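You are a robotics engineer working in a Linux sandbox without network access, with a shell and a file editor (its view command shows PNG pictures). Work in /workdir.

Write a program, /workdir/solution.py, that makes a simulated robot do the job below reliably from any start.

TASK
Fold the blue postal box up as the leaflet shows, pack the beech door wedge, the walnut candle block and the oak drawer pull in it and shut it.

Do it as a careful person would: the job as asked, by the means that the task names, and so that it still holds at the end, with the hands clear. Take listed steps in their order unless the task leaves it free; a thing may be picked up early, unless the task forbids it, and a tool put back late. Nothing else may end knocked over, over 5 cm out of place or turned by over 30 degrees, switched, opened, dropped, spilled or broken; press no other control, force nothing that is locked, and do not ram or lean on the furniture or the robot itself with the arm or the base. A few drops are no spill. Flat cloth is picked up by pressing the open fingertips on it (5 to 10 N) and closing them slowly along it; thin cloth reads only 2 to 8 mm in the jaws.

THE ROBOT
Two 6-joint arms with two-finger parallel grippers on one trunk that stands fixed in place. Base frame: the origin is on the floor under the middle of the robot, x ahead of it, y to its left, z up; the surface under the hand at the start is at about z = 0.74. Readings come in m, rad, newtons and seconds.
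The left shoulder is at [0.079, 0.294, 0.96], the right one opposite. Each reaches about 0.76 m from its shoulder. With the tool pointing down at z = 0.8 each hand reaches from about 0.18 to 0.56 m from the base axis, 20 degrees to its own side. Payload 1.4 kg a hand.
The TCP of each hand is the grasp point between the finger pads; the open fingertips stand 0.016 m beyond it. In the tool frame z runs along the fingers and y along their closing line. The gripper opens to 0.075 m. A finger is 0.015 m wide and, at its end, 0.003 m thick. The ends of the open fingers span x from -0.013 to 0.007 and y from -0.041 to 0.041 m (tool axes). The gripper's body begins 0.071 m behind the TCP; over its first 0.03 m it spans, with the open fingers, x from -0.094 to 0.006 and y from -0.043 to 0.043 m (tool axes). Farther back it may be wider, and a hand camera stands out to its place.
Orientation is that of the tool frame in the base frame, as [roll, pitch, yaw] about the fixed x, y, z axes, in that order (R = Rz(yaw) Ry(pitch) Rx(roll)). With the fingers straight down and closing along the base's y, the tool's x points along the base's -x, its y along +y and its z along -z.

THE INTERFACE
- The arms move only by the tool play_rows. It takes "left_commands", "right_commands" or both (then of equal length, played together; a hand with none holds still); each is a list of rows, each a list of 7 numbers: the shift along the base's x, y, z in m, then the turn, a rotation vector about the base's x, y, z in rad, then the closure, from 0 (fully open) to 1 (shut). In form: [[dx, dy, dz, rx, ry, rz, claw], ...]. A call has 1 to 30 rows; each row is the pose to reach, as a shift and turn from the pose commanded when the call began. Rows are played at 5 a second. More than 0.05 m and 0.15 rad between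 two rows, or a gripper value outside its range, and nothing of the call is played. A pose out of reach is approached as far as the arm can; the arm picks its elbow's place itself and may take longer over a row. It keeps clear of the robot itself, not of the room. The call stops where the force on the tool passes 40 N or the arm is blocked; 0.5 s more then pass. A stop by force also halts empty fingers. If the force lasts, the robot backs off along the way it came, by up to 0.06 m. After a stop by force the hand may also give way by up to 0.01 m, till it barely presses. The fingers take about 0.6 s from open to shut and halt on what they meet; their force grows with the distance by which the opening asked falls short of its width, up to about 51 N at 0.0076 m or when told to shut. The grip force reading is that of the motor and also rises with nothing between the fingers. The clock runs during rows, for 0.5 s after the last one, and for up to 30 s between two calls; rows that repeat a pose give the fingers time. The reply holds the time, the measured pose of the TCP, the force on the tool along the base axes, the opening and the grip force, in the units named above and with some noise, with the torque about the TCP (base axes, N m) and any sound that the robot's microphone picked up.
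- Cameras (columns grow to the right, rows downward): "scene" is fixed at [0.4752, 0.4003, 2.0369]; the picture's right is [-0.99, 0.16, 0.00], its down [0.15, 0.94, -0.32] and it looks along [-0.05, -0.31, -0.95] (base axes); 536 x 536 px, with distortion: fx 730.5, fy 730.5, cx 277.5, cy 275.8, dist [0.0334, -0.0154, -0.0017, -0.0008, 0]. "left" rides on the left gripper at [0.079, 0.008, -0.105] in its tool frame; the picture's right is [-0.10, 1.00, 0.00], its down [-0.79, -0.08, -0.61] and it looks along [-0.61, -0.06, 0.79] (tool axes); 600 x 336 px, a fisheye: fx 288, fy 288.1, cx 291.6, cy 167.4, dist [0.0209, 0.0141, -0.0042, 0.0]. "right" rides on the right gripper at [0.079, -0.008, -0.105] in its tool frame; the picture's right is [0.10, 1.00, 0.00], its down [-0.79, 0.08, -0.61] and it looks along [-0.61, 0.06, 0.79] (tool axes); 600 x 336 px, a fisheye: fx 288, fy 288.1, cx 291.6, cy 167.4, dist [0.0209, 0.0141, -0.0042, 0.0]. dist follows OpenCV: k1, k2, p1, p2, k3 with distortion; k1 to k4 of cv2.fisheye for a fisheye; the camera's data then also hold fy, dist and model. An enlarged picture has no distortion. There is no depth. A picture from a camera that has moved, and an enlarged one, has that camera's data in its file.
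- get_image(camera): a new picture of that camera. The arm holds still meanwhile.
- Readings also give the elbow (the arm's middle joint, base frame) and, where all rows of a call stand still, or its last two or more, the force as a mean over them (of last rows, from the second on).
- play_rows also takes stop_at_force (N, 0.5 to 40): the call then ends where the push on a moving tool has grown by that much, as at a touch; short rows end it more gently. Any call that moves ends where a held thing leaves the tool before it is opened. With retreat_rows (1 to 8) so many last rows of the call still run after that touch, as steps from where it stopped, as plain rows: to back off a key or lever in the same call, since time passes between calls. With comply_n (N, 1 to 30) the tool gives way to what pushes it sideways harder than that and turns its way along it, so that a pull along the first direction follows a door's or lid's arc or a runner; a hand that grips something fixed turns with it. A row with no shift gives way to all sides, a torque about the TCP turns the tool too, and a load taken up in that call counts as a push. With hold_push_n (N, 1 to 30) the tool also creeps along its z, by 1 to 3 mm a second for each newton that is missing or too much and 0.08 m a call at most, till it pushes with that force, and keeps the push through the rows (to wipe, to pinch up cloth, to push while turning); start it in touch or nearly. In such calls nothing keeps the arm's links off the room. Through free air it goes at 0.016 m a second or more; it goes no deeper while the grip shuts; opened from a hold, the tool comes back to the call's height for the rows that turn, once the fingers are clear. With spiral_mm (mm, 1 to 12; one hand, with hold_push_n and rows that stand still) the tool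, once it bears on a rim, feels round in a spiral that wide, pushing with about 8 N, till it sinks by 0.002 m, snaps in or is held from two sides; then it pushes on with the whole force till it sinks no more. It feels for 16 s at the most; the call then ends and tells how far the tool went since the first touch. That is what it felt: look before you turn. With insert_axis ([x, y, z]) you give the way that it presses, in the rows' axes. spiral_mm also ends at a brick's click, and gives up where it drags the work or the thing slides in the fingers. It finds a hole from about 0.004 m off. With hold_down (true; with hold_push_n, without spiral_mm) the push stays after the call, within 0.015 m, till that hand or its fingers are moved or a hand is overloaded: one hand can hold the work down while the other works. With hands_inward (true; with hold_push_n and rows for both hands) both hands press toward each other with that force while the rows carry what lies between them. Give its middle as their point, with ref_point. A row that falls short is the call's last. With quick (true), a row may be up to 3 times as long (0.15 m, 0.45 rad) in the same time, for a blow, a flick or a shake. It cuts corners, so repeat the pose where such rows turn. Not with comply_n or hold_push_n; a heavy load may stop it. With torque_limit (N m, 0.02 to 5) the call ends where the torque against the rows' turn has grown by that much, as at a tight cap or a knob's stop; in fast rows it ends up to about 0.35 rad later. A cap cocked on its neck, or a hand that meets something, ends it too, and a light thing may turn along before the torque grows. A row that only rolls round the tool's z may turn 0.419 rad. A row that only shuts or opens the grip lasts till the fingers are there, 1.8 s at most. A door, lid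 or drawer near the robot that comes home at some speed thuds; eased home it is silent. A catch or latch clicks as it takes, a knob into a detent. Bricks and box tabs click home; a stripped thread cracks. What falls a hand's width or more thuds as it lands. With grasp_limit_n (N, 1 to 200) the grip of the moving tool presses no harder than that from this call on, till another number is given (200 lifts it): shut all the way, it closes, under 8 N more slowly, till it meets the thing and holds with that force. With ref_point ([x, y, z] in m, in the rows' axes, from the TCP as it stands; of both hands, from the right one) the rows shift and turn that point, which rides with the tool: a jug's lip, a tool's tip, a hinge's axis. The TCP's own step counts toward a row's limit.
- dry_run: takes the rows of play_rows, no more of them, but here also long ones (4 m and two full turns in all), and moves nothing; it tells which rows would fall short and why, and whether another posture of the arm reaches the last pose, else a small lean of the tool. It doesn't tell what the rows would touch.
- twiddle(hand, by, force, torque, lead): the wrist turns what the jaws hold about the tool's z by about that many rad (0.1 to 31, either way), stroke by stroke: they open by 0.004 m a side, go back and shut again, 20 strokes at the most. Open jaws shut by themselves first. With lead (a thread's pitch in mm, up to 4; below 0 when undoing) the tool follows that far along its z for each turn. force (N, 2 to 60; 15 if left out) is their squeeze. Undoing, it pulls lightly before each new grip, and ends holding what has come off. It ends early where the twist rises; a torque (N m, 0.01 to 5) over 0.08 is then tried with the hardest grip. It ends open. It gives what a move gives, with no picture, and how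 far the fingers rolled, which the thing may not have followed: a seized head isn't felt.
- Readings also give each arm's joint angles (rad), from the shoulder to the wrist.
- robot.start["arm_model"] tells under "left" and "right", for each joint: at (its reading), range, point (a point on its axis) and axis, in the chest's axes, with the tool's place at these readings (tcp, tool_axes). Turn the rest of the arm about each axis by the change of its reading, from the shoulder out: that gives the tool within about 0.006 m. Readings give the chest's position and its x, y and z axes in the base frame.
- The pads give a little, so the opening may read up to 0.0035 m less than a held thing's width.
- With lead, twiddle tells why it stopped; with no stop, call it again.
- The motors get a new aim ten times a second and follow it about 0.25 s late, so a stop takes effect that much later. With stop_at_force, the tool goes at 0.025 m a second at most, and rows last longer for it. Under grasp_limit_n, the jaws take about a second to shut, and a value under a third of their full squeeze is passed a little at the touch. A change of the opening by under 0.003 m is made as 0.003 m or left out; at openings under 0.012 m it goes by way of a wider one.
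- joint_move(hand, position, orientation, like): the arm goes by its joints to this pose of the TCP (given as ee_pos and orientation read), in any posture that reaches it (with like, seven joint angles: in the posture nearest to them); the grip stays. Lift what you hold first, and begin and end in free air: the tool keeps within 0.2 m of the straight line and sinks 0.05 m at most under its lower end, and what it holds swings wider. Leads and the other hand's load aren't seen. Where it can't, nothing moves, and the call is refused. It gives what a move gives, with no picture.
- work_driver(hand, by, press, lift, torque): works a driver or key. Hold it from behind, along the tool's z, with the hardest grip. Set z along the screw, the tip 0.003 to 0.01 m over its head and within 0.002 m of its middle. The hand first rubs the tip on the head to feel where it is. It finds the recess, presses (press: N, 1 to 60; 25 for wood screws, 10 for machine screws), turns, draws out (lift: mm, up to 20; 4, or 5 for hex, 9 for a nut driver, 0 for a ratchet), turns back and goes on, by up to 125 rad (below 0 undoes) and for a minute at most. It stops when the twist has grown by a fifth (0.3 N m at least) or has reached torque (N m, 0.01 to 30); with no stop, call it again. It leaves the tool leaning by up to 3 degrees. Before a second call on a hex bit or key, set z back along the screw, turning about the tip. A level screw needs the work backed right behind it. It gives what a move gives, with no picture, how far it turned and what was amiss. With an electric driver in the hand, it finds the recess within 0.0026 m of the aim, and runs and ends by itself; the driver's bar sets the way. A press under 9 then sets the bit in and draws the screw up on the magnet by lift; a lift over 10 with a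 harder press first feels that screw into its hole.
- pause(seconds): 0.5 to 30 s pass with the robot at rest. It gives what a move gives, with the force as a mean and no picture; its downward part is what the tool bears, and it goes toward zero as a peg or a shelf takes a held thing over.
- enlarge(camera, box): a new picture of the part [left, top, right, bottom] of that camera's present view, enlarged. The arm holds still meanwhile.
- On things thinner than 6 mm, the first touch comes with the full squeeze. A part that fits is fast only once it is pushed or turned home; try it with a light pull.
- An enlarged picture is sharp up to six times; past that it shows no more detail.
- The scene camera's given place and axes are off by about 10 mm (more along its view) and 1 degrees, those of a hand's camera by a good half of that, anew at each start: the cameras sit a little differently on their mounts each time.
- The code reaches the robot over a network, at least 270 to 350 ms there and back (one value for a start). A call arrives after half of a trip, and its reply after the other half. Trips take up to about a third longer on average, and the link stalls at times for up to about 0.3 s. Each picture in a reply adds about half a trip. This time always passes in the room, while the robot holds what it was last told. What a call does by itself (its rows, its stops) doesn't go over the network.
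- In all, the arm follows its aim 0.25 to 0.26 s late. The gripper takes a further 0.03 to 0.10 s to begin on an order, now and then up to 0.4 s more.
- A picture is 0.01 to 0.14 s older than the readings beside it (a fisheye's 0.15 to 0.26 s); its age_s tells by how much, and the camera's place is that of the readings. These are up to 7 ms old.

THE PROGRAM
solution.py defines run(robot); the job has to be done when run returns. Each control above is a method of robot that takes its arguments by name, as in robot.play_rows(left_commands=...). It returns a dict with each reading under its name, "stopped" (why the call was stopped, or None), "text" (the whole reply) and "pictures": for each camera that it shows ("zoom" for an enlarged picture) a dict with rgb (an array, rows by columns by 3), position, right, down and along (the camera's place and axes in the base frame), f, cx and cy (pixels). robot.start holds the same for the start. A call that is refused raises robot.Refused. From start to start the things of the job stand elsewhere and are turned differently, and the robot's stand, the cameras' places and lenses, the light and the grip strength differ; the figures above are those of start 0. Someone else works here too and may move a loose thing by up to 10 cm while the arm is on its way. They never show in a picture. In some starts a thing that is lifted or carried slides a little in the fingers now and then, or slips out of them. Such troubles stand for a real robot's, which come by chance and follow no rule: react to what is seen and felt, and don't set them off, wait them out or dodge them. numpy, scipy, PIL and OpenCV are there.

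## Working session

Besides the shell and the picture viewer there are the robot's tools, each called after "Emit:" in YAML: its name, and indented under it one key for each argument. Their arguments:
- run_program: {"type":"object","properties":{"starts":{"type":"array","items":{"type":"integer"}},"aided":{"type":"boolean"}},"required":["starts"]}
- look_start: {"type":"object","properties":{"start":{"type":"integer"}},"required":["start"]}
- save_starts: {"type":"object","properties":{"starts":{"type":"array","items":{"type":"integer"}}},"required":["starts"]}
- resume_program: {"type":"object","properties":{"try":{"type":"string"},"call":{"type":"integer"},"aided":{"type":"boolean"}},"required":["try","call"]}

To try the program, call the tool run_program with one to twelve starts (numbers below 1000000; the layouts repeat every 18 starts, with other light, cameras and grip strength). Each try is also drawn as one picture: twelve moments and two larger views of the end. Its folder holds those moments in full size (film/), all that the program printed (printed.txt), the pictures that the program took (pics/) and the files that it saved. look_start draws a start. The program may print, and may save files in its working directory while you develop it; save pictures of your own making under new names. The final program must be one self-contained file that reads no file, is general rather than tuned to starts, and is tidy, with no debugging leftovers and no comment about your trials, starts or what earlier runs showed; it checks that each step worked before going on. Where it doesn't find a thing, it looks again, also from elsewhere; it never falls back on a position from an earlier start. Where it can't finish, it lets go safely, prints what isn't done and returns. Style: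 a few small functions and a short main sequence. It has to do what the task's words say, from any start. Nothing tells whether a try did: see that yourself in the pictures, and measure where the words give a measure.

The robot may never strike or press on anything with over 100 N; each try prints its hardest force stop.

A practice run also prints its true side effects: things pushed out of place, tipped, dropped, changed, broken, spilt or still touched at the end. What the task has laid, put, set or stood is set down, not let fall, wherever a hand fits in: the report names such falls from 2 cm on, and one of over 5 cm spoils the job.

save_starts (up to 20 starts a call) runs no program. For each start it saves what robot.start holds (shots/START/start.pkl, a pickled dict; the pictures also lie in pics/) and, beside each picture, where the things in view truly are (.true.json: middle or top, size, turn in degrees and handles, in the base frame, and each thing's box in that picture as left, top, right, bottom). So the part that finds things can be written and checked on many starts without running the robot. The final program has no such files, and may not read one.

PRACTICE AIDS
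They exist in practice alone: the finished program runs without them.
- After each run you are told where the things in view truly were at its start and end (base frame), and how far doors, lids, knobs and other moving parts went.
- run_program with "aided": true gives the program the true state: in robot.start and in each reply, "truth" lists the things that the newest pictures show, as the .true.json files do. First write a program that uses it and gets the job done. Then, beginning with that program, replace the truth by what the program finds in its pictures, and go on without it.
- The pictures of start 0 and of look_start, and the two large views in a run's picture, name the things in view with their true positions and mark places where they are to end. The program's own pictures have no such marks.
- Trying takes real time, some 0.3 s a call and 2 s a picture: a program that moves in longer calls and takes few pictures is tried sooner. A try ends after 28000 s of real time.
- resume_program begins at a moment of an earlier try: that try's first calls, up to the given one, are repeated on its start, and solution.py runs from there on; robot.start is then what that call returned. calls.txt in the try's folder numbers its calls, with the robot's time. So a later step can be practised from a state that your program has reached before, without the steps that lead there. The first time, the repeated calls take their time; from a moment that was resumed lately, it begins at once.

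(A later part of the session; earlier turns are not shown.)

```bash
cd /workdir && my/r.sh 085_start87 7 45 0 170; echo; my/r.sh 085_start80 6 30 0 170; sed -n 1,105p src/m_lid.py
```

```text
[434] item err oak [-0. -1. 1.] [(0.754, 0)]
[434] refit oak [0. 0. 0.] [0.95]
[434] carry oak 0.010 left -1 [2. -0. 5.] [0.17 -0. -0.98]
[437] item err oak [-58. -3. 4.] [(0.754, 0)]
[437] refit oak [-1.5 -2.25 1.492] [0.41 0. ]
[440] held 21.000
[443] look 0.51 0.1s moved 2 err -0.5 0.3 -0.1 bE+:+3 | 
[451] item err oak [-35. 2. -3.] [(0.779, 36)]
[451] refit oak [-3.003 -27. -2.984] [-0. -0.3]
[453] look 0.71 0.1s moved 0 err 0.1 0.9 -0.1 flap:+5 | back=39? bE+=90? box=(447, -29, 173)
[455] item err oak [0. -0. -2.] [(0.779, 36)]
[455] in box oak 0.795
[455] carry oak 0.007 right -1 [-2. 0. 5.] [-0.17 0. -0.98]
[458] item err oak [7. 4. 3.] [(0.779, 36)]
[458] refit oak [3. -7.5 4.477] [0.34 0. ]
[460] item err oak [8. 5. 3.] [(0.779, 36)]
[460] refit oak [3.75 -8.25 4.477] [0.35 0. ]
[462] look 0.78 0.1s moved 1 err 0.2 0.2 -0.0 flap:+7 | 
[464] item err oak [0. -0. -2.] [(0.779, 36)]
[464] in box oak 0.795
[464] carry oak 0.006 right -1 [-2. 0. 5.] [-0.17 0. -0.98]
[467] item err oak [22. 3. 6.] [(0.778, 36)]
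[467] refit oak [1.5 29.25 8.953] [-0.09 0.44]
[469] item err oak [22. 3. 6.] [(0.778, 36)]
[469] refit oak [1.5 29.25 8.953] [-0.06 0.44]
[472] LOOK 0.80 0.1s moved 58 err -0.3 -0.1 -0.4 flap:+8 | back=33? lid=-1 flap=57 bE+=88? box=(443, 25, 176)
[474] item err oak [-1. -0. -1.] [(0.778, 36)]
[474] in box oak 0.801
[474] carry oak 0.007 right -1 [0. 0. 4.] [0. 0. -1.]
[477] item err oak [481. 147. -7.] [(0.011, 90)]
[477] refit oak [-3.75 -0.75 4.477] [0.01 0.1 ]
[479] item err oak [481. 158. -17.] [(0.011, 90)]
[479] refit oak [6.75 0. -5.969] [0.14 0. ]
[482] PRINT the box isn't to be seen
[485] PRINT the box isn't to be seen
[488] PRINT the box isn't to be seen
[491] PRINT the box isn't to be seen
[494] PRINT the box isn't to be seen
[497] PRINT the box isn't to be seen
[500] PRINT the box isn't to be seen
[503] PRINT the box isn't to be seen
[506] PRINT the box isn't to be seen
[509] PRINT the box isn't to be seen
[512] PRINT the box isn't to be seen
[515] PRINT the box isn't to be seen

[392] plan ['back'] -1 
[392] SLIDE from [0.453 -0.033 134.713] to [0.38 -0.12 170.716]
[394] item err beech [0. 1. 1.] [(0.754, 0)]
[394] refit beech [0.75 0. 0. ] [0.82]
[395] item err walnut [1. -1. 90.] [(0.754, 0)]
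[395] refit walnut [-0.75 0.75 0. ] [0.8]
[396] item err oak [0. 1. 179.] [(0.754, 0)]
[396] refit oak [0. 0. 0.] [0.95]
[396] plan ['floor'] 0.019 left p[87. -0. 84.] cam -90 lean 0 to -180
[399] look 0.57 0.1s moved 2 err 1.8 0.3 0.2 | 
[406] look 0.50 0.1s moved 5 err -0.0 1.1 0.2 | side+=90 box=(381, -126, 170)
[406] slid [0.392 4.353 -0.497]
[406] plan ['back'] 0.014 right p[0. 327. 58.] cam 0 lean 31 to 90
[409] look 0.65 0.1s moved 1 err 0.8 0.6 -0.0 | 
[411] at [-1 295 18] off [-1 1 1] F [0 3 3] w36 rim=80.1
[413] at [-3 151 202] off [-3 -4 -6] F [9 5 -9] w2 back=16 lid=61 flap=18 side-=88 box=(382, -127, 171.0, 5)
[415] at [-1 255 126] off [-1 -3 -1] F [-2 -1 2] w2 rim=80.0 back=8 lid=32 flap=38 side-=89 box=(381, -129, 170)
[416] at [-1 267 171] off [-1 0 -1] F [0 -1 -4] w36 back=4 bE-=77
[418] LOOK 0.53 0.5s moved 2 err 1.4 -0.9 -0.0 back:+19 lid:-26 flap:+13 | lid=27
[420] at [5 81 62] off [5 -3 16] F [2 8 14] w0 rim=80.1 back=6 lid=126 flap=22 side+=89 wing+=105 bE+=162 wing-=108
[422] at [-2 258 165] off [-2 1 -1] F [5 -4 -1] w0 back=7 lid=70 flap=34 wing+=106? bE+=96 bE-=94
[426] LOOK 0.35 0.7s moved 2 err 2.2 1.3 0.1 back:+48 lid:-69 flap:+17 bE-:-15 | box=(381, -128, 170)
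[426] CHECKPOINT 6 call 426 real 1515 front=90 rim=80.1 inner=99.0 back=7 lid=70 flap=34 side+=89 wing+=106? bE+=96 fE+=90 side-=89 wing-=108? bE-=94 fE-=90? box=(381, -1
[427] item err oak [0. 1. 179.] [(0.754, 0)]
[427] refit oak [0. 0. 0.] [0.95]
[427] carry oak 0.007 left -1 [2. -0. 5.] [0.17 -0. -0.98]
[430] item err oak [-1. 1. 179.] [(0.754, 0)]
[430] refit oak [0.75 -0.75 0. ] [0.84 0. ]
[433] held 21.300
[437] LOOK 0.41 0.2s moved 3 err -0.6 1.4 0.2 back:+45 lid:-69 wing+:+6 bE-:-12 | wing+=93 wing-=94?


# ---------------------------------------------------------------- the back wall and the lid

SHUT = {"back": rad(88), "lid": rad(93), "flap": rad(86), "wing+": rad(92), "wing-": rad(92)}
SPRUNG = [{"back": a, "lid": b, "flap": rad(58)} for a in rad(np.arange(36, 68, 2)) for b in rad(np.arange(0, 66, 3))]


def lid_height(box):
    """How far the lid's end stands over the table."""
    return box.crease("flap")[2, 3]


class Closer:
    """The hand that takes the lid over, leaning back; places are those of its front finger, from the back wall's crease."""

    def __init__(self, yaw, pitch, along):
        self.R, self.along, self.cost = leaning(yaw, 0, rad(31)) @ about(1, pitch), along, abs(pitch) / 150 + abs(along) / 30

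    def stroke(self, box, points, widths=0, pushes=(0, 0, 0)):
        return stroke(box.crease("back"), self.R, np.array(points) + self.along * Y + corner_drop(self.R) * Z, widths, pushes, 0.07, -X)

    def lifting(self, box, angles, width, back=0, pull=0):
        """The jaws stand astride the flap and take the lid's end up."""
        angles, back = np.broadcast_arrays(np.atleast_1d(angles), back)
        R = about(1, -0.6 * angles) @ self.R
        points = arc(0.204, angles, self.along) - R[:, :, 2] * (0.018 + back[:, None])
        return stroke(box.crease("back"), R, points, width, arc(pull, angles + 0.6), 0.08)

    def entering(self, box):
        """Comes down over the flap's edge, and goes on along the flap."""
        R = about(1, -0.6 * box.angles["back"]) @ self.R
        edge = apply(inv(box.crease("back")) @ box.crease("flap"), arc(depth("flap"), box.angles["flap"], self.along))
        return chain(stroke(box.crease("back"), R, edge - np.outer([0.028, 0], R[:, 2]), 0.036), self.lifting(box, box.angles["back"], 0.036))

    def freeing(self, box):
        return self.lifting(box, rad(32), 0.036, [0, 0, 0, 0.045])

    def raising(self, box):
        """From under the lid's end to the back wall, which it pushes upright."""
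        low = np.clip(1e3 * lid_height(box) - 16, 30, 70)
        points = np.array([[235, 0, low + 5], [200, 0, low], [175, 0, low + 15], [150, 0, 110], [95, 0, 150], [45, 0, 150],
                           [20, 0, 100], [3, 0, 45], [3, 0, 45]]) / 1e3
        return self.stroke(box, points, 0, np.outer([0, 0, 1, 1, 1, 1.5, 2.5, 4, 4], -X))

    def leaving(self, box):
        return self.stroke(box, np.array([[30, 0, 70], [80, 0, 120], [150, 0, 140], [175, 0, 165]]) / 1e3)

    def pushing(self, box, angles, offset=0):
        """Behind the lid, with the back wall and the lid together bent so far."""
        angles = np.atleast_1d(angles)
        r = np.interp(angles, rad([45, 75, 100, 135, 145, 180]), [0.158, 0.138, 0.135, 0.074, 0.061, 0.058])
        points = arc(0.051, np.minimum(angles, np.pi / 2)) + arc(r, angles) + arc(0.004, angles - np.pi / 2)
        return self.stroke(box, points - np.outer(np.interp(angles, rad([45, 75]), [0.018, 0]), Z) + offset,
                           np.interp(angles, rad([100, 135]), [0, 0.073]), arc(np.interp(angles, rad([110, 135]), [1.5, 0]), angles + np.pi / 2))

    def on_lid(self, box, x, z, pushes=(0, 0, 0)):
        """The front finger is on the lid, and the other one behind the back wall."""
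        return self.stroke(box, [x, 0, z], 0.073, pushes)


CLOSERS = [Closer(*how) for how in product((np.pi / 2, -np.pi / 2), rad([0, 15, -15, 30, -30]), (0, 0.03, -0.03))]


def back_task(box):
    holds = presses([[u, v, CARD] for v in (0.02, -0.01) for u in (0, 0.025, -0.025)])
    return Task([Work([c.entering(box), c.lifting(box, rad([35, 68]), 0.02), c.freeing(box),
                       c.raising(box), c.leaving(box)], holds, -HOLD * Z, c.cost, c) for c in CLOSERS], family("back"), [{"back": a} for a in rad([30, 60, 90])], 0.003)


def break_back(bench, arm, closer):
    """Takes the lid's end up by the flap, so that it stays off the table."""
    box, start = bench.box, bench.box.angles["back"]
    bench.do(arm, closer.entering(box), hold=HOLD)
    bench.expect("back", rad(24), rad(-2), rad(50))
    bench.hands.grip(arm, 0)
    bench.do(arm, closer.lifting(box, np.linspace(start, rad(68), 8)[1:], 0, pull=2), hold=HOLD)
    bench.hands.wait(3)
    bench.do(arm, closer.lifting(box, rad([60, 50, 40, 32]), 0), hold=HOLD)
    bench.do(arm, closer.freeing(box), hold=HOLD)
    bench.look(arm)


def raise_back(bench):
    """Pushes the back wall upright, and lets it come back to where it rests."""
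    if bench.box.angles["back"] < rad(15) and bench.box.angles["flap"] < rad(30):
        nip_up(bench, bench.plan(nip_task(bench.box, "flap")))
    plan = bench.plan(back_task(bench.box))
    arm, closer = plan.arm, plan.work.how
    bench.begin(plan)
    if bench.box.angles["back"] < rad(15):
        break_back(bench, arm, closer)
    if lid_height(bench.box) > 0.05:
        bench.do(arm, closer.raising(bench.box), hold=HOLD)
        bench.expect("back", rad(40), rad(10), rad(60))
        bench.hands.wait(2)
        bench.do(arm, closer.leaving(bench.box), hold=HOLD)
    bench.end(plan)
    if bench.box.angles["back"] < rad(28):
        raise Failed("the back wall doesn't stay up")


class Tucker:
    """The hand that leans out over the front wall; places are those of its upper finger, from that wall's crease."""
```

```bash
cd /workdir && sed -n 95,271p src/l_pack.py; grep -h "refit" runs/08[45]_start*/log.txt | grep "\[[-0-9. ]* [-0-9. ]*\]$" | sed 's/.*refit //; s/\[[^]]*\] //' | awk 'NF>=3' | sort | tr '\n' ';' | tr -s ' ' | cut -c1-2500
```

```text
def find_item(bench, name, arm):
    """Looks for an item where it was, and else in the box and over the whole table."""
    if name in bench.items and refit(bench, name, arm):
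        return
    bench.items.pop(name, None)
    if not any(lies_in_box(bench, name, view) or spot(bench, name, view) for view in lookouts(bench)):
        raise Failed(f"the {name} piece isn't to be seen")


def still_there(bench, name, arm):
    """Whether a close look shows an item just about where it was thought to be."""
    before = bench.items[name]
    return refit(bench, name, arm) and same_place(before, bench.items[name])


def holds_item(arm):
    return arm.width > 0.012


def pick_up(bench, name, carry):
    """Takes an item from where a close look shows it; tells whether the hand has it."""
    hands, arm, before = bench.hands, carry.arm, bench.items[name]
    bench.travel({arm: raised(before @ carry.grip, 0.06), hands.other(arm): standby(hands.other(arm))}, {arm: jaws_for(bench, name)})
    if not still_there(bench, name, arm):
        return False
    T = bench.items[name] @ carry.grip
    hands.line(arm, [raised(T, 0.035), raised(T, 0.01), T], 0.07)
    hands.grip(arm, 0, grasp_limit_n=35)
    hands.line(arm, [raised(T, 0.08)], 0.1)
    log("  held", arm.width * 1e3)
    return holds_item(arm)


def set_down(bench, arm, T):
    """Lowers what the hand holds till it stands, and lets go."""
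    hands = bench.hands
    hands.line(arm, [raised(T, 0.034)], 0.08)
    hands.settle(arm, raised(T, 0.034), 0.0015, 2)
    hands.line(arm, [raised(T, 0.004), raised(T, -0.004)], 0.05)
    hands.grip(arm, arm.width + 0.011, grasp_limit_n=200)
    hands.line(arm, [raised(T, 0.07)], 0.1)


def put_in(bench, name, carry):
    """Carries the item in the hand to its place in the box."""
    arm, came_from = carry.arm, bench.items.pop(name)
    ends = np.outer([-1, 1], X) * (SIZES[name][0] / 2 - 0.015) + 0.014 * Z
    arm.load = np.c_[apply(inv(carry.grip), np.linspace(*ends, 4)), np.full(4, 0.02)]
    try:
        bench.travel({arm: raised(bench.box.T @ carry.slot @ carry.grip, 0.07)})
        if bench.look(arm) > 0.03:
            raise Failed("the box has been moved")
        if holds_item(arm):
            set_down(bench, arm, bench.box.T @ carry.slot @ carry.grip)
            bench.items[name], bench.mirrors = bench.box.T @ carry.slot, [carry.mirror]
    except Failed:
        bench.travel({arm: raised(came_from @ carry.grip, 0.08)})
        set_down(bench, arm, came_from @ carry.grip)
        raise
    finally:
        arm.load = Arm.load


def shifts_nearer(bench, name):
    """The ways along which an item may be slid toward the robot, and what speaks against each."""
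    T = bench.items[name]
    shifts = np.array([far * heading(way) for far in (0.05, 0.1, 0.15, 0.2) for way in rad(np.arange(90, 271, 15))])
    ways = apply(T, item_corners(name)) + np.multiply.outer(np.linspace(0, 1, 7), shifts)[:, :, None]
    clear = gaps((ways, 0), bench.things(name)).min(-1)
    free = (clear >= np.minimum(clear[0], np.linspace(0, 0.03, 7)[:, None]) - 0.001).all(0) & (inside(bench.table, ways[-1]).min(-1) > 0)
    far = np.min([np.linalg.norm((T[:3, 3] + shifts - arm.foot)[:, :2], axis=1) for arm in bench.hands.arms], 0)
    return shifts[free], (0.15 * np.maximum(far - 0.5, 0) + 0.015 * np.linalg.norm(shifts, axis=1))[free]


def skew_grips(name, T):
    """Poses of jaws that may stand askew and turn an item as they shut, and what speaks against each."""
    grips, costs = item_grips(name)
    skews = np.array([0, 0.25, -0.25] + [0.5, -0.5] * (name != "walnut"))
    return (np.vstack([T @ pose(about(2, skew) @ grips[:, :3, :3], grips[:, :3, 3]) for skew in skews]),
            np.add.outer(0.02 * skews ** 2, costs).ravel())


def top_presses(name, T):
    """Poses of shut jaws whose lowest corner bears on an item, and what speaks against each."""
    R = leaning(*rad(list(product(range(0, 360, 20), range(120, 241, 15), (20, 35, 45, 52, 58, 63, 68)))).T)
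    along, beyond, height = np.array(TOPS[name]).T[..., None, None]
    corner = 0.006 * np.tanh(8 * R[:, 2, :1]) * R[:, :, 0]
    poses = pose(R, T[:3, 3] + along * T[:3, 0] + beyond * heading(azimuth(R[:, :, 2])) + height * Z + corner).reshape(-1, 4, 4)
    return poses, 0.005 * poses[:, 2, 2] + 0.1 * (poses[:, 2, 3] - TABLE)


def draws(bench, name):
    """For each way nearer, the best grip and the best press with which each hand can slide an item along it."""
    T, things, stages = bench.items[name], bench.things(name), np.linspace(0, 1, 6)
    for (poses_on, width, press), arm in product(((skew_grips, JAW, 0), (top_presses, 0, 5)), bench.hands.arms):
        downs, costs = poses_on(name, T)
        start = np.minimum(elbow_room(arm, np.stack([raised(downs, 0.04), downs]), width, -press * Z, things, [])[3].min(0), 0.01)
        able = np.argsort(costs - start + 0.002 * bench.rng.random(len(costs)))[:24]
        for shift, cost in zip(*shifts_nearer(bench, name)) if start.max() > -0.005 else ():
            way = pose(p=np.outer(stages, shift))
            _, middles, radii, rooms = elbow_room(arm, way[:, None] @ downs[able], width, -press * Z, things, [])
            rooms = np.minimum(rooms.min(0), start[able])
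            k, item = (rooms - costs[able]).argmax(), apply(way @ T, item_corners(name)).reshape(-1, 3)
            topples = name != "walnut" and abs(unit(shift) @ T[:3, 1]) > 0.58
            swept = np.vstack([middles[:, :, k].reshape(-1, 3), item]), np.r_[np.tile(radii, 2 * len(stages)), np.full(len(item), 0.01)]
            if rooms[k] > -0.005:
                yield Draw(rooms[k] - costs[able[k]] - cost - (0.012 + 0.05 * topples) * (press > 0), arm, downs[able[k]], width, press, shift, swept)


def plan_draw(bench, name):
    """The best way to slide an item nearer, and by what stops the box has to go aside first if it is in the way."""
    places, costs, routes = bench.places()
    few, panels, best = np.argsort(costs)[:600:6], Box(np.eye(4), bench.box.angles).blocks(), (-1, None, [])
    for draw in sorted(draws(bench, name), key=lambda draw: -draw.merit)[:40]:
        if gaps(draw.swept, bench.box.blocks()).min() > 0.012:
            best = max(best, (draw.merit, draw, []), key=lambda option: option[0])
        elif draw.merit - 0.006 > best[0]:
            clear = few[gaps((apply(inv(places[few]), draw.swept[0]), draw.swept[1]), panels).min(-1) > 0.025]
            best = max([best] + [(draw.merit - 0.006 - costs[k], draw, routes[k]) for k in clear[:1]], key=lambda option: option[0])
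    if best[1] is None:
        raise Failed(f"the {name} piece is out of reach")
    log("draw", name, best[0], best[1].merit, best[1].shift, np.round(best[1].down[:3, 2], 2), "press", best[1].press, "slide", len(best[2]))
    return best[1:]


def draw_near(bench, name):
    """Slides an item that lies too far off nearer: in the jaws, or else under a fingertip."""
    hands, before = bench.hands, bench.items[name]
    (_, arm, down, width, press, shift, _), aside = plan_draw(bench, name)
    if aside:
        return slide_along(bench, aside)
    bench.travel({arm: raised(down, 0.04), hands.other(arm): standby(hands.other(arm))}, {arm: width})
    if still_there(bench, name, arm):
        down = bench.items[name] @ inv(before) @ down
        hands.line(arm, [raised(down, 0.006), down, down, down], 0.06, push=np.outer([0, 0.2, 0.8, 1], -press * Z))
        if width:
            hands.grip(arm, 0, grasp_limit_n=25)
        hands.line(arm, [down, pose(p=shift) @ down], 0.06, push=press * (0.4 * unit(shift) - Z))
        if width:
            hands.grip(arm, arm.width + 0.02, grasp_limit_n=200)
        hands.line(arm, [arm.tip(), raised(arm.tip(), 0.06)], 0.1)
        bench.items[name] = pose(p=shift) @ bench.items[name]
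    bench.stand_by()
    bench.look()
    spot_again(bench, name)


def make_reachable(bench, name, room):
    """Slides the box to where a hand can take an item to it, or else draws the item nearer."""
    places, costs, routes = bench.places()
    for k in np.argsort(costs + 0.004 * bench.rng.random(len(costs)))[:200:8]:
        if best_carry(bench, name, Box(places[k], bench.box.angles)).room > max(room + 0.003, -0.002):
            return slide_along(bench, routes[k])
    draw_near(bench, name)


def pack(name, bench):
    """Puts an item in the box; if it slips on the way or comes to lie badly, it is taken anew."""
    arm = None
    for _ in range(12):
        find_item(bench, name, arm)
        T = inv(bench.box.T) @ bench.items[name]
        corners = apply(T, item_corners(name))[:, :2]
        if (corners > ROOM[0]).all() and (corners < ROOM[1]).all():
            bench.packed[name] = T
            del bench.items[name]
            return
        carry = best_carry(bench, name, bench.box)
        log("carry", name, carry.room, carry.arm.side, carry.mirror, np.round(carry.grip[:3, 3] * 1e3), np.round(carry.grip[:3, 2], 2))
        arm = carry.arm if carry.room > -0.005 else None
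        if arm is None:
            make_reachable(bench, name, carry.room)
        elif pick_up(bench, name, carry):
            put_in(bench, name, carry)
    raise Failed(f"the {name} piece doesn't get into the box")
beech [0.17 0. ];beech [0.23 0.21];beech [0.28 0.48];beech [0.3 0.43];beech [0.36 0.26];beech [0.37 0.25];beech [0.38 0.52];beech [0.4 0.3];beech [0.43 0.56];beech [0.45 0.63];beech [0.45 0.66];beech [0.46 0.41];beech [0.48 0.45];beech [0.49 0.51];beech [0.5 0.29];beech [0.51 0.76];beech [0.53 0.29];beech [0.56 0.58];beech [0.57 0.41];beech [0.58 0.45];beech [0.6 0.67];beech [0.61 0.41];beech [0.61 0.55];beech [0.61 0.76];beech [0.65 0.46];beech [0.66 0.58];beech [0.67 0.72];beech [0.68 0.64];beech [0.69 0.71];beech [0.7 0.83];beech [0.72 0.24];beech [0.72 0.25];beech [0.76 0.47];beech [0.77 0.46];beech [0.78 0.15];beech [0.79 0. ];beech [0.81 0.51];beech [0.82 0.38];beech [0.82 0.72];beech [0.83 0.65];beech [0.85 0.2 ];beech [0.88 0. ];beech [0.89 0.66];beech [0.89 0.91];beech [0.9 0.75];beech [0.91 0.31];beech [0.91 0.57];beech [0.92 0.57];oak [ 0.63 -0.01];oak [ 0.92 -0. ];oak [ 0.94 -0.01];oak [-0. -0.3];oak [-0.06 0.44];oak [-0.09 0.44];oak [0.01 0.1 ];oak [0.02 0.11];oak [0.04 0.12];oak [0.14 0. ];oak [0.33 0.39];oak [0.34 0. ];oak [0.35 0. ];oak [0.41 0. ];oak [0.42 0.34];oak [0.43 0.13];oak [0.43 0.7 ];oak [0.51 0.69];oak [0.52 0.7 ];oak [0.53 0. ];oak [0.54 0.16];oak [0.55 0.22];oak [0.56 0. ];oak [0.57 0.59];oak [0.59 0.37];oak [0.62 0.04];oak [0.7 0.51];oak [0.74 0. ];oak [0.75 0.66];oak [0.76 0.63];oak [0.77 0. ];oak [0.78 0.7 ];oak [0.78 0.83];oak [0.79 0.28];oak [0.82 0.63];oak [0.83 0.03];oak [0.84 0. ];oak [0.84 0.06];oak [0.84 0.5 ];oak [0.85 0.79];oak [0.86 0.09];oak [0.86 0.77];oak [0.87 0.34];oak [0.88 0. ];oak [0.88 0.1 ];oak [0.88 0.63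];oak [0.89 0.58];oak [0.89 0.78];oak [0.9 0.25];oak [0.91 0.47];oak [0.91 0.71];oak [0.91 0.78];oak [0.92 0.86];oak [0.94 0. ];oak [0.94 0.2 ];oak [0.94 0.37];oak [0.94 0.88];oak [0.96 0.77];walnut [0.24 0.91];walnut [0.27 0.59];walnut [0.27 0.6 ];walnut [0.35 0.73];walnut [0.38 0.3 ];walnut [0.38 0.74];walnut [0.4 0.59];walnut [0.41 0.75];walnut [0.42 0.27];walnut [0.46 0.2 ];walnut [0.47 0.7 ];walnut [0.51 0.3 ];walnut [0.51 0.56];walnut [0.52 0.26];walnut [0.54 0.13];walnut [0.55 0.57];walnut [0.56 0.15];walnut [0.56 0.41];walnut [0.56 0.67];walnut [0.6 0.11];walnut [0.6 0. ];walnut [0.62 0.17];walnut [0.63 0.39];walnut [0.7 0.5];walnut [0.72 0.03];walnut [0.78 0.63];walnut [0.79 0.68];walnut [0.79 0.88];walnut [0.8 0.35];walnut [0.81 0.05];walnut [0.81 0.22];walnut [0.81 0.75];walnut [0.81 0.76];walnut [0.82 0.5 ];walnut [0.83 0. ];walnut [0.85 0.1 ];walnut [0.85 0.67];walnut [0.87 0.37];walnut [0.9
```

```bash
cd /workdir && sed -n 1,200p src/k_fold.py | grep -v "^$" | sed -n 1,175p; for d in runs/084_start* runs/085_start*; do echo -n "${d:5}: "; grep "CHECKPOINT [35] " $d/log.txt | grep -o "side.=[0-9]*\|backE.=[0-9]*\|frontE.=[0-9]*" | tr '\n' ' ' | sed 's/frontE/f/g; s/backE/b/g; s/side/s/g'; echo; done
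```

```text
# ---------------------------------------------------------------- side walls, wings and flap
# For each kind of panel: how far it is bent (degrees), for how long (s), and at what angle it must rest at least.
FOLDS = {"side": (150, 12, 77), "ear": (158, 5, 84), "wing": (165, 5, 92), "flap": (100, 0.5, 42)}
def kind(name):
    return name.strip("+-").split()[-1]
def sprung(angle):
    """Where a crease comes to rest that was bent so far."""
    return 0.57 * (angle - rad(12))
def stays_up(bench, name, slack=0):
    """Whether a panel rests steeply enough; a little less will do each time that it has been bent again."""
    return bench.box.angles[name] > rad(FOLDS[kind(name)][2] - max(3 * (bench.bends[name] - 1), slack))
def fold_each(bench, names, task_of, fold):
    """Folds panels till they all stay up, always the one within the best reach first."""
    left = names
    for _ in range(3 * len(names)):
        left = [name for name in names if not stays_up(bench, name, 0 if name in left else 6)]
        if not left:
            return
        tasks = [task_of(bench.box, name) for name in left]
        fold(bench, bench.plan(max(tasks, key=lambda task: bench.plan_at(bench.box.T, task).room)))
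    raise Failed("a panel doesn't stay up")
class Nip:
    """The jaws stand across a crease: the inner finger pins the card, the outer one takes the panel up and over."""
    def __init__(self, name, yaw, pitch, along):
        self.name, self.yaw, self.pitch, self.along = name, yaw, pitch, along
    def stroke(self, box, back, rolls, widths, press=0, lift=0, inward=0, height=0, squeeze=0, speed=0.05):
        """The inner finger stands so far back from the crease, and the hand rolls about its tip."""
        rolls, widths, press, lift, inward, height = np.broadcast_arrays(*map(np.atleast_1d, (rolls, widths, press, lift, inward, height)))
        none = np.zeros(len(rolls))
        R = leaning(self.yaw + none, np.pi + none, rolls) @ about(1, self.pitch)
        points = np.c_[none - back, none + self.along, CARD / 2 + height + corner_drop(R) + 0.002 * np.sin(rolls).clip(0)]
        pushes = np.c_[-inward, none, lift - press, none, -(press + lift) * widths / 2 * np.cos(rolls), none]
        return stroke(box.crease(self.name), R, points, widths, pushes, speed, -X)._replace(widths=widths - squeeze)
def nip_task(box, name):
    middle, aside = (0.225 * box.crease(name)[1, 1], 0.02) if kind(name) == "wing" else (0, 0.04)
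    nips = [Nip(name, yaw, pitch, middle + along) for along in (0, aside, -aside) for yaw in rad([90, -90]) for pitch in rad([0, 15, -15])]
    return Task([Work([n.stroke(box, 0.025, 0, JAW, height=0.055), n.stroke(box, 0.025, rad([0, 30, 15]), [0.07, 0.06, 0.02], 28, 4, 4)],
                      None, None, n.pitch ** 2 / 25, n) for n in nips], [name])
def nip_over(bench, arm, nip, back, roll):
    """Shuts the jaws on a raised panel till it is bent as far as its kind needs, and keeps it so."""
    bend, dwell, _ = FOLDS[kind(nip.name)]
    bend = rad(bend)
    last = max(back * np.cos(roll) + depth(nip.name) * np.cos(bend - roll) + 0.0015, back * np.sin(bend) / np.sin(bend - roll))
    widths = np.linspace(arm.width, min(last, arm.width), 5)[1:]
    rolls = np.interp(widths, [back, back + 0.02], [roll, roll if roll > 0.5 else roll / 2])
    bench.do(arm, nip.stroke(bench.box, back, rolls, widths, 25, inward=3, speed=0.02), grasp_limit_n=15)
    bench.hands.wait(dwell)
    bench.box.angles[nip.name] = sprung(bend)
    bench.bends[nip.name] += 1
def nip_once(bench, arm, nip, flat, dig):
    """Bends a panel a stage further: a flat one by friction at its edge, else from below. The outer finger presses down with dig."""
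    box, r, rest, tilt = bench.box, depth(nip.name), bench.box.angles[nip.name], rad(-2.5)
    back = min(JAW - r * np.cos(rest) - 0.005, r + 0.004)
    log("NIP", nip.name, round(np.degrees(rest)), 12, 2, "dig", dig, "toward %.2f" % ((box.T @ box.crease(nip.name))[:2, 0] @ unit((arm.tip()[:3, 3] - arm.foot)[:2])), "far %.2f" % np.linalg.norm((arm.tip()[:3, 3] - arm.foot)[:2]), "pitch %.0f" % np.degrees(nip.pitch))
    edge, roll, least = back + r * np.cos(rest), np.arctan2(0.013, back), rest - rad(6)
    bench.expect(nip.name, 2 * rest + rad(8), least, rad(112))
    bench.do(arm, chain(nip.stroke(box, back, tilt, JAW, height=[0.012, 0.005]),
                        nip.stroke(box, back, tilt, [JAW, edge, edge, edge], [3, 6, 14, 21], [-1, -3, -dig, -dig]),
                        nip.stroke(box, back, tilt, edge, 25, -dig * flat, np.linspace(0, 2, 4), squeeze=0.008)),
             grasp_limit_n=12 if flat else 10)
    if rest < rad(45):
        back = np.clip(arm.width + 0.001 - r * np.cos(rest), back - 0.008, back)
        rolls = np.linspace(0, 5.8 * r if flat else rad(30), 4)
        widths = back * np.cos(rolls) + r * np.cos(np.arcsin(np.minimum(np.sin(rest) + back / r * np.sin(rolls), 0.8)))
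        bench.do(arm, nip.stroke(box, back, rolls, widths, 28, [2, 5, 4, 4], 2, squeeze=0.011, speed=0.03))
        roll = rolls[-1]
        if flat and arm.width > widths[-1] - 0.0065:        # the edge didn't slip, which is easier felt than seen
            least = rad(6)
    if rest > rad(32):
        nip_over(bench, arm, nip, back, roll)
    widths = np.minimum(arm.width + np.array([0.005, 0.03, JAW, JAW]), JAW)
    bench.do(arm, chain(nip.stroke(box, back, roll * np.array([1, 1, 0.5, 0]), widths, [24, 15, 10, 2]),
                        nip.stroke(box, back, 0, JAW, height=[0.004, 0.025])))
    bench.look(arm)
    bench.box.angles[nip.name] = max(bench.box.angles[nip.name], least)
def nip_up(bench, plan):
    """Raises a panel with one hand, till it stays up."""
    arm, nip = plan.arm, plan.work.how
    bench.begin(plan)
    rests = [-1, -1, -1, bench.box.angles[nip.name]]
    while rests[-1] > rests[-4] + rad(3) and not stays_up(bench, nip.name):
        misses = sum(rests[-1] < min(rest + rad(2), rad(8)) for rest in rests[-3:-1])
        nip_once(bench, arm, nip, rests[-1] < rad(8 if misses == 2 else 4), 6 if misses == 1 else 3)
        rests.append(bench.box.angles[nip.name])
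    bench.hands.line(arm, [raised(arm.tip(arm.goal), 0.045)], grasp_limit_n=200)
    if not stays_up(bench, nip.name):
        raise Failed("a panel doesn't come up")
# ---------------------------------------------------------------- the ears
class Ear:
    """The jaws stand astride an ear and turn with it about its crease, from the angle first to the angle last."""
    def __init__(self, name, flip, lean, first, last):
        self.name, self.flip, self.lean, self.first, self.last = name, flip, lean, first, last
        self.short = rad(FOLDS[kind(name)][0]) - last
        self.cost = 0.012 * (self.short > 0.3) + 0.016 * self.short + 0.005 * np.linalg.norm(lean) + 0.008 * first
    def stroke(self, box, angles, width, height=0.032, slack=0):
        """With slack, the jaws allow for the side wall's leaning out."""
        side = "side" + self.name[-1]
        frame = box.folded({side: np.pi / 2}).crease(self.name)
        out = arc(1, angles) @ frame[:3, :3].T
        yaw = azimuth(arc(self.flip, np.maximum(angles, self.first)) @ frame[:3, :3].T)
        width = width + 0.03 * np.sin(self.first - np.array(angles)).clip(0)
        points = frame[:3, 3] * [1, 1, 0] + (0.039 + 0.005 * self.flip) * out + np.multiply.outer(height + 0 * yaw, Z)
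        points += np.multiply.outer(slack * 0.045 * np.cos(box.angles[side]), PANELS[side][2])
        return Stroke(pose(upright(yaw) @ about(1, -(heading(yaw) @ self.lean)), points), width + 0 * yaw, wrench(0 * points), 0.07)
    def entering(self, box, above):
        return self.stroke(box, [box.angles[self.name]] * 2, 0.044, np.array([above, 0.032]), np.array([1, 0.7]))
def ear_task(box, name):
    side, end = 1 if name[-1] == "+" else -1, 1 if name[0] == "b" else -1
    holds = presses([[u, v, CARD] for u, v in ((-0.03 * side, -0.04 * end), (0, -0.11 * end), (0.05, -0.17), (-0.05, -0.17),
                                               (0.06, 0.18), (-0.06, 0.18), (0.06, 0.27), (-0.06, 0.27))])
    start, until = box.angles[name], rad(FOLDS[kind(name)][0])
    ears = [Ear(name, flip, lean, first, last) for last in until - rad([0, 14, 48]) if last > min(1.75 * start + 0.3, until - 0.01)
            for first in (0, rad(45)) for flip in (1, -1) for lean in (0 * X, 0.3 * X, -0.3 * X, 0.3 * Y, -0.3 * Y)
            if last < rad(150) or lean[1] * end <= 0]      # leant over the crease, a finger would push the side wall out
    return Task([Work([ear.entering(box, 0.075), ear.stroke(box, np.linspace(start, ear.last, 7), 0.004),
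                       ear.stroke(box, sprung(ear.last), 0.02, 0.075)], holds, -10 * Z, ear.cost, ear) for ear in ears],
                [name], [{name: angle} for angle in rad([45, 90, 135])])
def fold_ear(bench, plan):
    arm, ear = plan.arm, plan.work.how
    bench.begin(plan)
    box, start, rest = bench.box, bench.box.angles[ear.name], sprung(ear.last)
    bench.do(arm, ear.entering(box, 0.05))
    bench.expect(ear.name, rest, start - rad(6), rad(112))
    bench.hands.grip(arm, ear.stroke(box, start, 0.0035).widths[0])
    bench.do(arm, ear.stroke(box, np.linspace(start, ear.last, 12), 0.0035))
    bench.hands.wait(FOLDS[kind(ear.name)][1] * (4 if 0.1 < ear.short < 0.3 else 1))
    bench.bends[ear.name] += ear.short < 0.3
    bench.do(arm, chain(ear.stroke(box, np.linspace(ear.last, rest, 6), np.linspace(0.0035, 0.016, 6)), ear.stroke(box, rest, 0.02, 0.075)))
    bench.end(plan)
# ---------------------------------------------------------------- raising the front wall
def bend_of(box):
    """How far the inner wall is turned from the front wall."""
    return box.angles["rim"] + box.angles["inner"]
def behind_edge(front, bend, sink):
    """Where a fingertip stands behind the inner wall, so far under its edge, in the frame of the front wall's crease."""
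    slope = front + bend
    edge = arc(0.0508, front) + arc(0.0069, front + bend / 2) + arc(0.0491, slope) + arc(CARD / 2, slope - np.pi / 2)
    return edge - arc(sink, np.maximum(slope, np.pi / 2))
def expect_front(bench, front, rim):
    """Tells the next look at what angles the front wall and its rim are likely to rest, and that it may be otherwise."""
    bench.box = bench.box.folded({"front": front, "rim": rim})
    bench.guesses = [{"front": f, "rim": r} for f in np.arange(0, front + rad(15), rad(2.2)) for r in np.arange(0, rim + rad(14), rad(4))]
class Pad:
    """The pad of the outer finger at the far edge of the front wall's panels, in the frame of that wall's crease."""
    r, lift = 0.1068, 2.6
    def __init__(self, R, along):
        self.R, self.along = R, along * Y
    def stroke(self, box, points, pushes=(0, 0, 0), speed=0.06):
        return stroke(box.crease("front"), self.R, points + self.along + corner_drop(self.R) * Z, 0.04, pushes, speed, X)
    def beside(self, *heights):
        return (self.r + 0.007) * X + np.outer(np.array(heights) - CARD / 2, Z)
    def lifting(self, box, press):
        """Lands beside the flat panels, presses on their edge and takes it up by friction."""
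        up = rad([2, 10, 25, 40])
084_start39: s+=83 b+=87 f+=91 s-=79 b-=85 f-=92 s+=90 b+=87 f+=90 s-=89 b-=84 f-=90 
084_start42: s+=82 b+=89 f+=89 s-=79 b-=85 f-=92 s+=90 b+=88 f+=90 s-=89 b-=84 f-=90 
084_start46: s+=80 b+=90 f+=87 s-=74 b-=86 f-=90 s+=90 b+=90 f+=90 s-=89 b-=86 f-=90 
084_start47: s+=83 b+=91 f+=91 s-=81 b-=82 f-=89 s+=90 b+=90 f+=90 s-=89 b-=82 f-=90 
084_start48: s+=81 b+=90 f+=92 s-=80 b-=92 f-=88 s+=90 b+=90 f+=90 s-=89 b-=92 f-=90 
084_start49: s+=83 b+=92 f+=92 s-=83 b-=84 f-=92 s+=90 b+=92 f+=90 s-=90 b-=84 f-=90 
084_start50: s+=80 b+=89 f+=87 s-=82 b-=90 f-=90 s+=89 b+=89 f+=90 s-=89 b-=89 f-=90 
084_start52: s+=83 b+=88 f+=89 s-=83 b-=91 f-=90 s+=90 b+=88 f+=90 s-=89 b-=91 f-=90 
084_start53: s+=82 b+=88 f+=91 s-=80 b-=91 f-=88 s+=90 b+=88 f+=90 s-=89 b-=90 f-=90 
084_start55: s+=78 b+=92 f+=88 s-=81 b-=91 f-=92 s+=91 b+=91 f+=90 s-=89 b-=90 f-=90 
084_start56: s+=83 b+=92 f+=92 s-=81 b-=92 f-=91 s+=90 b+=92 f+=90 s-=89 b-=91 f-=90 
084_start58: s+=81 b+=91 f+=88 s-=80 b-=92 f-=91 s+=89 b+=91 f+=90 s-=89 b-=92 f-=90 
085_start58: s+=81 b+=90 f+=88 s-=80 b-=87 f-=91 s+=89 b+=90 f+=90 s-=89 b-=87 f-=90 
085_start72: s+=81 b+=91 f+=92 s-=80 b-=92 f-=91 s+=90 b+=91 f+=90 s-=89 b-=91 f-=90 
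085_start74: 
085_start77: s+=82 b+=86 f+=91 s-=81 b-=91 f-=92 s+=90 b+=86 f+=90 s-=89 b-=91 f-=90 
085_start79: 
085_start80: s+=81 b+=92 f+=84 s-=83 b-=73 f-=92 s+=89 b+=92 f+=90 s-=89 b-=73 f-=90 
085_start81: s+=74 b+=90 f+=90 s-=82 b-=93 f-=89 
085_start83: s+=82 b+=92 f+=92 s-=82 b-=85 f-=90 s+=90 b+=92 f+=90 s-=89 b-=84 f-=90 
085_start84: s+=80 b+=91 f+=92 s-=83 b-=92 f-=89 s+=90 b+=90 f+=90 s-=89 b-=91 f-=90 
085_start85: s+=84 b+=92 f+=92 s-=82 b-=91 f-=88 
085_start87: s+=80 b+=91 f+=91 s-=82 b-=92 f-=85 s+=90 b+=91 f+=90 s-=89 b-=92 f-=90 
085_start88: s+=81 b+=88 f+=86 s-=79 b-=90 f-=91 s+=90 b+=87 f+=90 s-=89 b-=90 f-=90 
```

```bash
cd /workdir && my/r.sh 085_start80 2 60 0 150 | sed '/CHECKP/q'; echo; my/r.sh 085_start81 1 70 0 150 | sed '/CHECKP/q' | grep -v "item err\|refit"; echo;  my/r.sh 085_start81 2 60 0 130 | sed '/CHECKP/q' | grep -i "look\|plan\|CHECK"; sed -n 55,95p src/l_pack.py
```

```text
[127] plan ['front ear+'] 0.009 left p[94. -112. 75.] cam 90 lean 0 to -90
[130] look 0.47 0.1s moved 2 err 0.0 1.2 -0.3 side-:+3 | 
[132] at [94 -112 29] off [2 0 -3] F [-1 -1 3] w44 
[134] TEXT ['left hand out of reach, approached as far as the arm can: row 26 (row 26: the arm would meet the other arm; short by 0.021 m and 0.105 ra
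[134] at [66 -51 30] off [-8 -4 -2] F [13 1 -1] w3 inner=1 side+=88 fE+=143 box=(368, -180, 121)
[136] at [48 -87 54] off [-5 -5 -21] F [1 1 -4] w18 inner=0 side+=80 fE+=84
[140] LOOK 0.56 0.3s moved 7 err -7.7 2.5 0.1 | 
[140] plan ['front ear-'] 0.002 right p[-92. -122. 75.] cam -45 lean 12 to 135
[140] SLIDE from [0.368 -0.186 121.008] to [0.36 -0.15 145.01]
[143] item err beech [1. 1. 1.] [(0.754, 0)]
[143] refit beech [0. 0. 0.] [0.83]
[144] item err walnut [1. -1. 90.] [(0.754, 0)]
[144] refit walnut [0.75 0. 0. ] [0.86]
[145] item err oak [0. 1. 179.] [(0.754, 0)]
[145] refit oak [0. 0. 0.] [0.95]
[145] plan ['floor'] 0.020 right p[-91. -40. 84.] cam 90 lean 0 to -180
[148] look 0.60 0.1s moved 7 err -0.5 1.8 0.1 bE+:+3 | 
[155] look 0.61 0.1s moved 4 err -0.4 0.3 0.0 | box=(365, -150, 144)
[155] slid [-1.618 -3.483 -0.354]
[155] plan ['front ear-'] 0.010 right p[-92. -122. 75.] cam -45 lean 0 to -180
[158] look 0.51 0.1s moved 1 err -1.2 0.3 0.1 | 
[160] at [-90 -121 31] off [-1 2 -1] F [-2 0 3] w66 
[162] at [-76 -44 32] off [-6 -6 0] F [2 5 1] w4 front=1 back=-2 side-=85 fE-=156 box=(371, -153, 146.0, 2)
[164] at [-44 -83 74] off [-1 1 -1] F [-1 1 -4] w19 front=0 back=0 side-=83 fE-=92 box=(371, -153, 146)
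[167] look 0.61 0.3s moved 15 err 0.4 -0.3 -0.0 | 
[167] plan ['back ear-'] 0.015 right p[-91. 122. 75.] cam 89 lean 0 to -180
[170] look 0.54 0.1s moved 1 err 0.1 0.8 -0.1 | 
[172] at [-90 125 32] off [-1 2 0] F [1 -1 2] w44 
[174] at [-60 41 31] off [0 -2 -1] F [-3 -3 -4] w3 side-=89 bE-=142 box=(372, -153, 146)
[176] at [-44 91 74] off [0 1 -1] F [-1 -1 -3] w19 side-=83 bE-=86
[179] look 0.62 0.3s moved 1 err 0.6 1.5 -0.0 | 
[179] plan ['back ear+'] -0.014 left p[94. 112. 75.] cam -45 lean 12 to -45
[179] SLIDE from [0.369 -0.152 146.514] to [0.42 -0.09 146.514]
[181] item err beech [1. 1. 1.] [(0.754, 0)]
[181] refit beech [0. 0. 0.] [0.84]
[182] item err walnut [1. -0. 90.] [(0.754, 0)]
[182] refit walnut [0.75 0. 0. ] [0.86]
[183] item err oak [0. 1. 179.] [(0.754, 0)]
[183] refit oak [0. 0. 0.] [0.95]
[183] plan ['floor'] 0.020 right p[92. 0. 84.] cam 90 lean 0 to -180
[186] look 0.64 0.1s moved 1 err 0.7 0.9 0.1 fE+:+3 | 
[193] look 0.61 0.1s moved 5 err 0.7 0.5 -0.0 fE+:+4 | side+=82 bE-=85 fE-=91 box=(419, -90, 146)
[193] slid [4.899 0.124 -0.054]
[193] plan ['back ear+'] 0.012 left p[94. 112. 75.] cam -90 lean 0 to -90
[196] look 0.67 0.1s moved 0 err 0.5 0.2 0.0 | 
[198] at [94 109 29] off [3 -4 -3] F [3 -2 3] w44 side+=81
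[199] TEXT ['stopped in row 2 (left hand): the held thing left the tool; the commanded pose is now the measured one']
[200] at [74 48 30] off [0 1 -2] F [-10 5 -2] w3 side+=89 bE+=157 box=(418, -89, 146)
[202] at [54 83 76] off [2 0 1] F [2 -1 -4] w19 side+=82 bE+=93
[206] look 0.72 0.3s moved 1 err -0.6 0.3 0.0 | 
[206] CHECKPOINT 2 call 206 real 810 side+=82 bE+=93 fE+=84 side-=83 bE-=85 fE-=91 box=(418, -89, 146)

[54] plan ['side-'] 0.000 right p[-99. 40. 60.] cam -90 lean 15 to 90
[54] SLIDE from [0.358 -0.186 -146.276] to [0.34 -0.18 177.748]
[58] plan ['floor'] 0.020 right p[-40. 0. 53.] cam 0 lean 0 to -180
[61] look 0.70 0.1s moved 1 err -0.9 -0.1 -0.0 | 
[68] look 0.74 0.1s moved 206 err -0.5 -0.6 0.0 | box=(354, -197, -147)
[68] slid [-9.577 18.843 34.306]
[68] plan ['side-'] 0.003 right p[-99. 40. 60.] cam -90 lean 15 to 90
[71] look 0.69 0.1s moved 1 err 0.8 -0.5 0.0 | 
[71] NIP side- 0 12 2 dig 3 toward 0.96 far 0.41 pitch 15
[72] at [-102 41 -4] off [1 1 -7] F [-2 -1 21] w69 box=(353, -198, -147)
[73] at [-98 41 7] off [2 1 -8] F [-7 1 17] w65 side-=25
[74] at [-105 39 29] off [0 -1 0] F [0 1 -4] w75 side-=7
[76] look 0.79 0.7s moved 1 err 0.2 -1.0 -0.1 | 
[76] NIP side- 6 12 2 dig 3 toward 0.97 far 0.42 pitch 15
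[77] at [-102 41 -3] off [0 1 -6] F [-6 0 20] w67 side-=8
[78] at [-93 39 10] off [4 -1 -11] F [-9 -1 14] w55 side-=46 box=(352, -199, -147)
[79] at [-107 39 29] off [-1 -1 -1] F [0 1 -3] w75 side-=19 box=(351, -201, -147)
[81] look 0.77 0.6s moved 4 err 0.2 -1.5 -0.1 | 
[81] NIP side- 17 12 2 dig 3 toward 0.97 far 0.42 pitch 15
[82] at [-101 45 -4] off [-1 5 -7] F [-4 0 18] w67 
[83] at [-93 43 10] off [1 3 -11] F [-9 0 15] w52 side-=59 box=(351, -202, -147)
[84] at [-105 38 29] off [-1 -2 -1] F [1 0 -4] w75 front=1 side-=26 box=(349, -205, -147)
[86] look 0.75 0.6s moved 4 err 0.4 -1.9 0.1 | 
[86] NIP side- 26 12 2 dig 3 toward 0.97 far 0.41 pitch 15
[87] at [-98 44 -4] off [0 4 -7] F [-7 1 18] w67 side-=28 box=(349, -204, -147)
[88] at [-88 42 9] off [2 2 -11] F [-8 0 14] w46 side-=75 box=(349, -205, -147)
[89] at [-103 39 29] off [-1 -1 -1] F [0 0 -4] w75 side-=36 box=(347, -208, -147)
[91] look 0.82 0.5s moved 3 err -0.1 -1.3 -0.0 | 
[91] NIP side- 36 12 2 dig 3 toward 0.96 far 0.41 pitch 15
[92] at [-90 44 -3] off [3 4 -6] F [-5 1 19] w62 side-=45 box=(348, -208, -147)
[93] at [-71 41 6] off [15 1 -12] F [-5 1 18] w37 side-=102
[94] at [-64 41 1] off [6 1 -8] F [-8 0 18] w14 front=0 side-=136 bE-=-2 fE-=-2
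[96] at [-102 39 28] off [0 -1 -2] F [0 0 -4] w74 front=1 side-=82 bE-=0 fE-=0 box=(345, -210, -147)
[98] look 0.84 0.5s moved 5 err 0.8 -1.2 -0.0 | 
[99] plan ['side+'] -0.010 right p[99. 40. 60.] cam -90 lean 15 to 90
[99] SLIDE from [0.338 -0.213 -147.908] to [0.4 -0.18 -171.91]
[103] plan ['floor'] 0.020 right p[-92. 40. 84.] cam -90 lean 0 to -180
[106] look 0.81 0.1s moved 2 err -1.3 -0.0 -0.1 | 
[113] look 0.77 0.1s moved 6 err -1.1 -0.4 -0.1 | front=0 box=(411, -180, -171)
[113] slid [-5.855 3.965 0.04 ]
[113] plan ['side+'] 0.015 right p[99. -40. 60.] cam 90 lean 15 to -90
[116] look 0.82 0.1s moved 1 err 0.3 0.9 -0.0 | 
[116] NIP side+ 1 12 2 dig 3 toward -0.92 far 0.28 pitch 15
[117] at [106 -42 -2] off [4 -2 -5] F [5 0 28] w65 side+=1 box=(410, -180, -171)
[118] at [102 -41 10] off [-1 -1 -5] F [5 3 24] w62 side+=25
[119] at [110 -42 30] off [1 -2 0] F [0 0 -5] w75 side+=6 box=(409, -180, -171)
[121] look 0.81 0.6s moved 2 err 0.5 1.5 -0.2 | 
[121] NIP side+ 7 12 2 dig 3 toward -0.92 far 0.27 pitch 15
[122] at [106 -42 -1] off [4 -2 -4] F [4 0 25] w65 box=(408, -180, -171)
[123] at [102 -42 14] off [4 -2 -7] F [7 2 24] w53 side+=45
[124] at [109 -40 30] off [0 0 1] F [1 -2 -3] w75 side+=18
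[126] look 0.81 0.7s moved 2 err 1.1 1.4 0.0 | 
[126] NIP side+ 18 12 2 dig 3 toward -0.92 far 0.27 pitch 15
[127] at [104 -41 -1] off [4 -1 -4] F [4 -1 24] w64 box=(407, -180, -171)
[128] at [101 -41 13] off [5 -1 -8] F [6 2 23] w48 side+=57
[129] at [108 -41 29] off [0 -1 -1] F [-1 1 -3] w75 side+=26
[131] look 0.85 0.6s moved 1 err 0.9 1.3 -0.0 | 
[131] NIP side+ 26 12 2 dig 3 toward -0.92 far 0.27 pitch 15

[150] plan ['back ear-'] 0.019 right p[-92. 122. 75.] cam 90 lean 0 to -180
[153] look 0.74 0.1s moved 2 err -0.8 0.7 -0.0 | 
[162] look 0.80 0.3s moved 5 err -0.4 0.3 0.1 | 
[162] plan ['front ear-'] 0.010 right p[-94. -122. 75.] cam -90 lean 0 to -180
[165] look 0.80 0.1s moved 1 err -0.4 -1.0 0.1 | 
[174] look 0.82 0.3s moved 5 err 0.8 0.4 -0.1 | 
[174] plan ['back ear+'] 0.007 right p[98. 112. 75.] cam -45 lean 12 to 135
[177] look 0.54 0.1s moved 3 err 2.9 1.1 0.2 | 
[188] look 0.73 0.3s moved 4 err -0.1 0.5 0.0 | 
[188] plan ['back ear+'] 0.013 right p[65. 83. 75.] cam -7 lean 2 to -7
[192] look 0.66 0.1s moved 1 err -0.6 0.1 0.0 | 
[201] look 0.73 0.2s moved 4 err 0.2 0.3 0.1 | 
[201] plan ['front ear+'] 0.007 right p[99. -112. 75.] cam 90 lean 0 to -90
[204] look 0.86 0.1s moved 1 err -0.1 -0.4 -0.1 | 
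[214] look 0.74 0.4s moved 2 err 0.7 0.8 -0.0 | 
[214] plan ['front ear+'] 0.008 right p[65. -84. 75.] cam 10 lean 3 to 10
[218] look 0.70 0.1s moved 1 err -0.2 0.1 0.0 | 
[227] look 0.74 0.2s moved 14 err -0.1 0.8 -0.1 | 
[227] CHECKPOINT 2 call 227 real 870 side+=74 bE+=90 fE+=84 side-=82 bE-=93 fE-=86 box=(415, -189, -169)
    return best


def same_place(A, B):
    return np.abs(place_of(inv(A) @ B) * [1, 1, 0.05]).max() < 0.008


def refit(bench, name, arm=None):
    """Finds an item more exactly near its known place, also as a hand sees it; tells whether it is there."""
    known = bench.items[name]
    views = [bench.hand_view(arm)] if arm else []
    views.append(bench.scene_view(apply(known, 2 * item_corners(name))))
    T, matches = fit_item([past_walls(view, bench.box, known[:3, 3]) for view in views], name, place_of(known), [0.024, 0.024, 0.3], trust=0.3)
    log("refit", name, (place_of(T) - place_of(bench.items[name])) * [1e3, 1e3, 57], np.round(matches, 2))
    found = max(matches) > (0.35 if same_place(known, T) else 0.48)
    if found:
        bench.items[name] = raised(T, CARD * in_box(bench, T))
    return found


def lies_in_box(bench, name, view):
    """Looks for an item all over the box's floor."""
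    box = bench.box
    close = past_walls(closer(bench, view, apply(box.T, box.corners(["floor", "side+", "side-"]))), box, box.T[:3, 3])
    T, (match,) = fit_item([close], name, place_of(box.T), [0.078, 0.078, np.pi], bench.contents())
    log("in box", name, match)
    if match > 0.55 and in_box(bench, T):
        bench.items[name] = raised(T, CARD)
    return name in bench.items


def lookouts(bench):
    """Views of the table, one after the other: the scene camera's, then those of the hands from above."""
    bench.stand_by()
    bench.look()
    yield bench.scene_view()
    for arm, yaw in product(bench.hands.arms, (np.pi, 0.0)):
        T = pose(leaning(yaw, np.pi, 0.4), [0.48, 0.5 * arm.foot[1], TABLE + 0.22])
        bench.travel({arm: T, bench.hands.other(arm): standby(bench.hands.other(arm))})
        yield bench.hand_view(arm)
```

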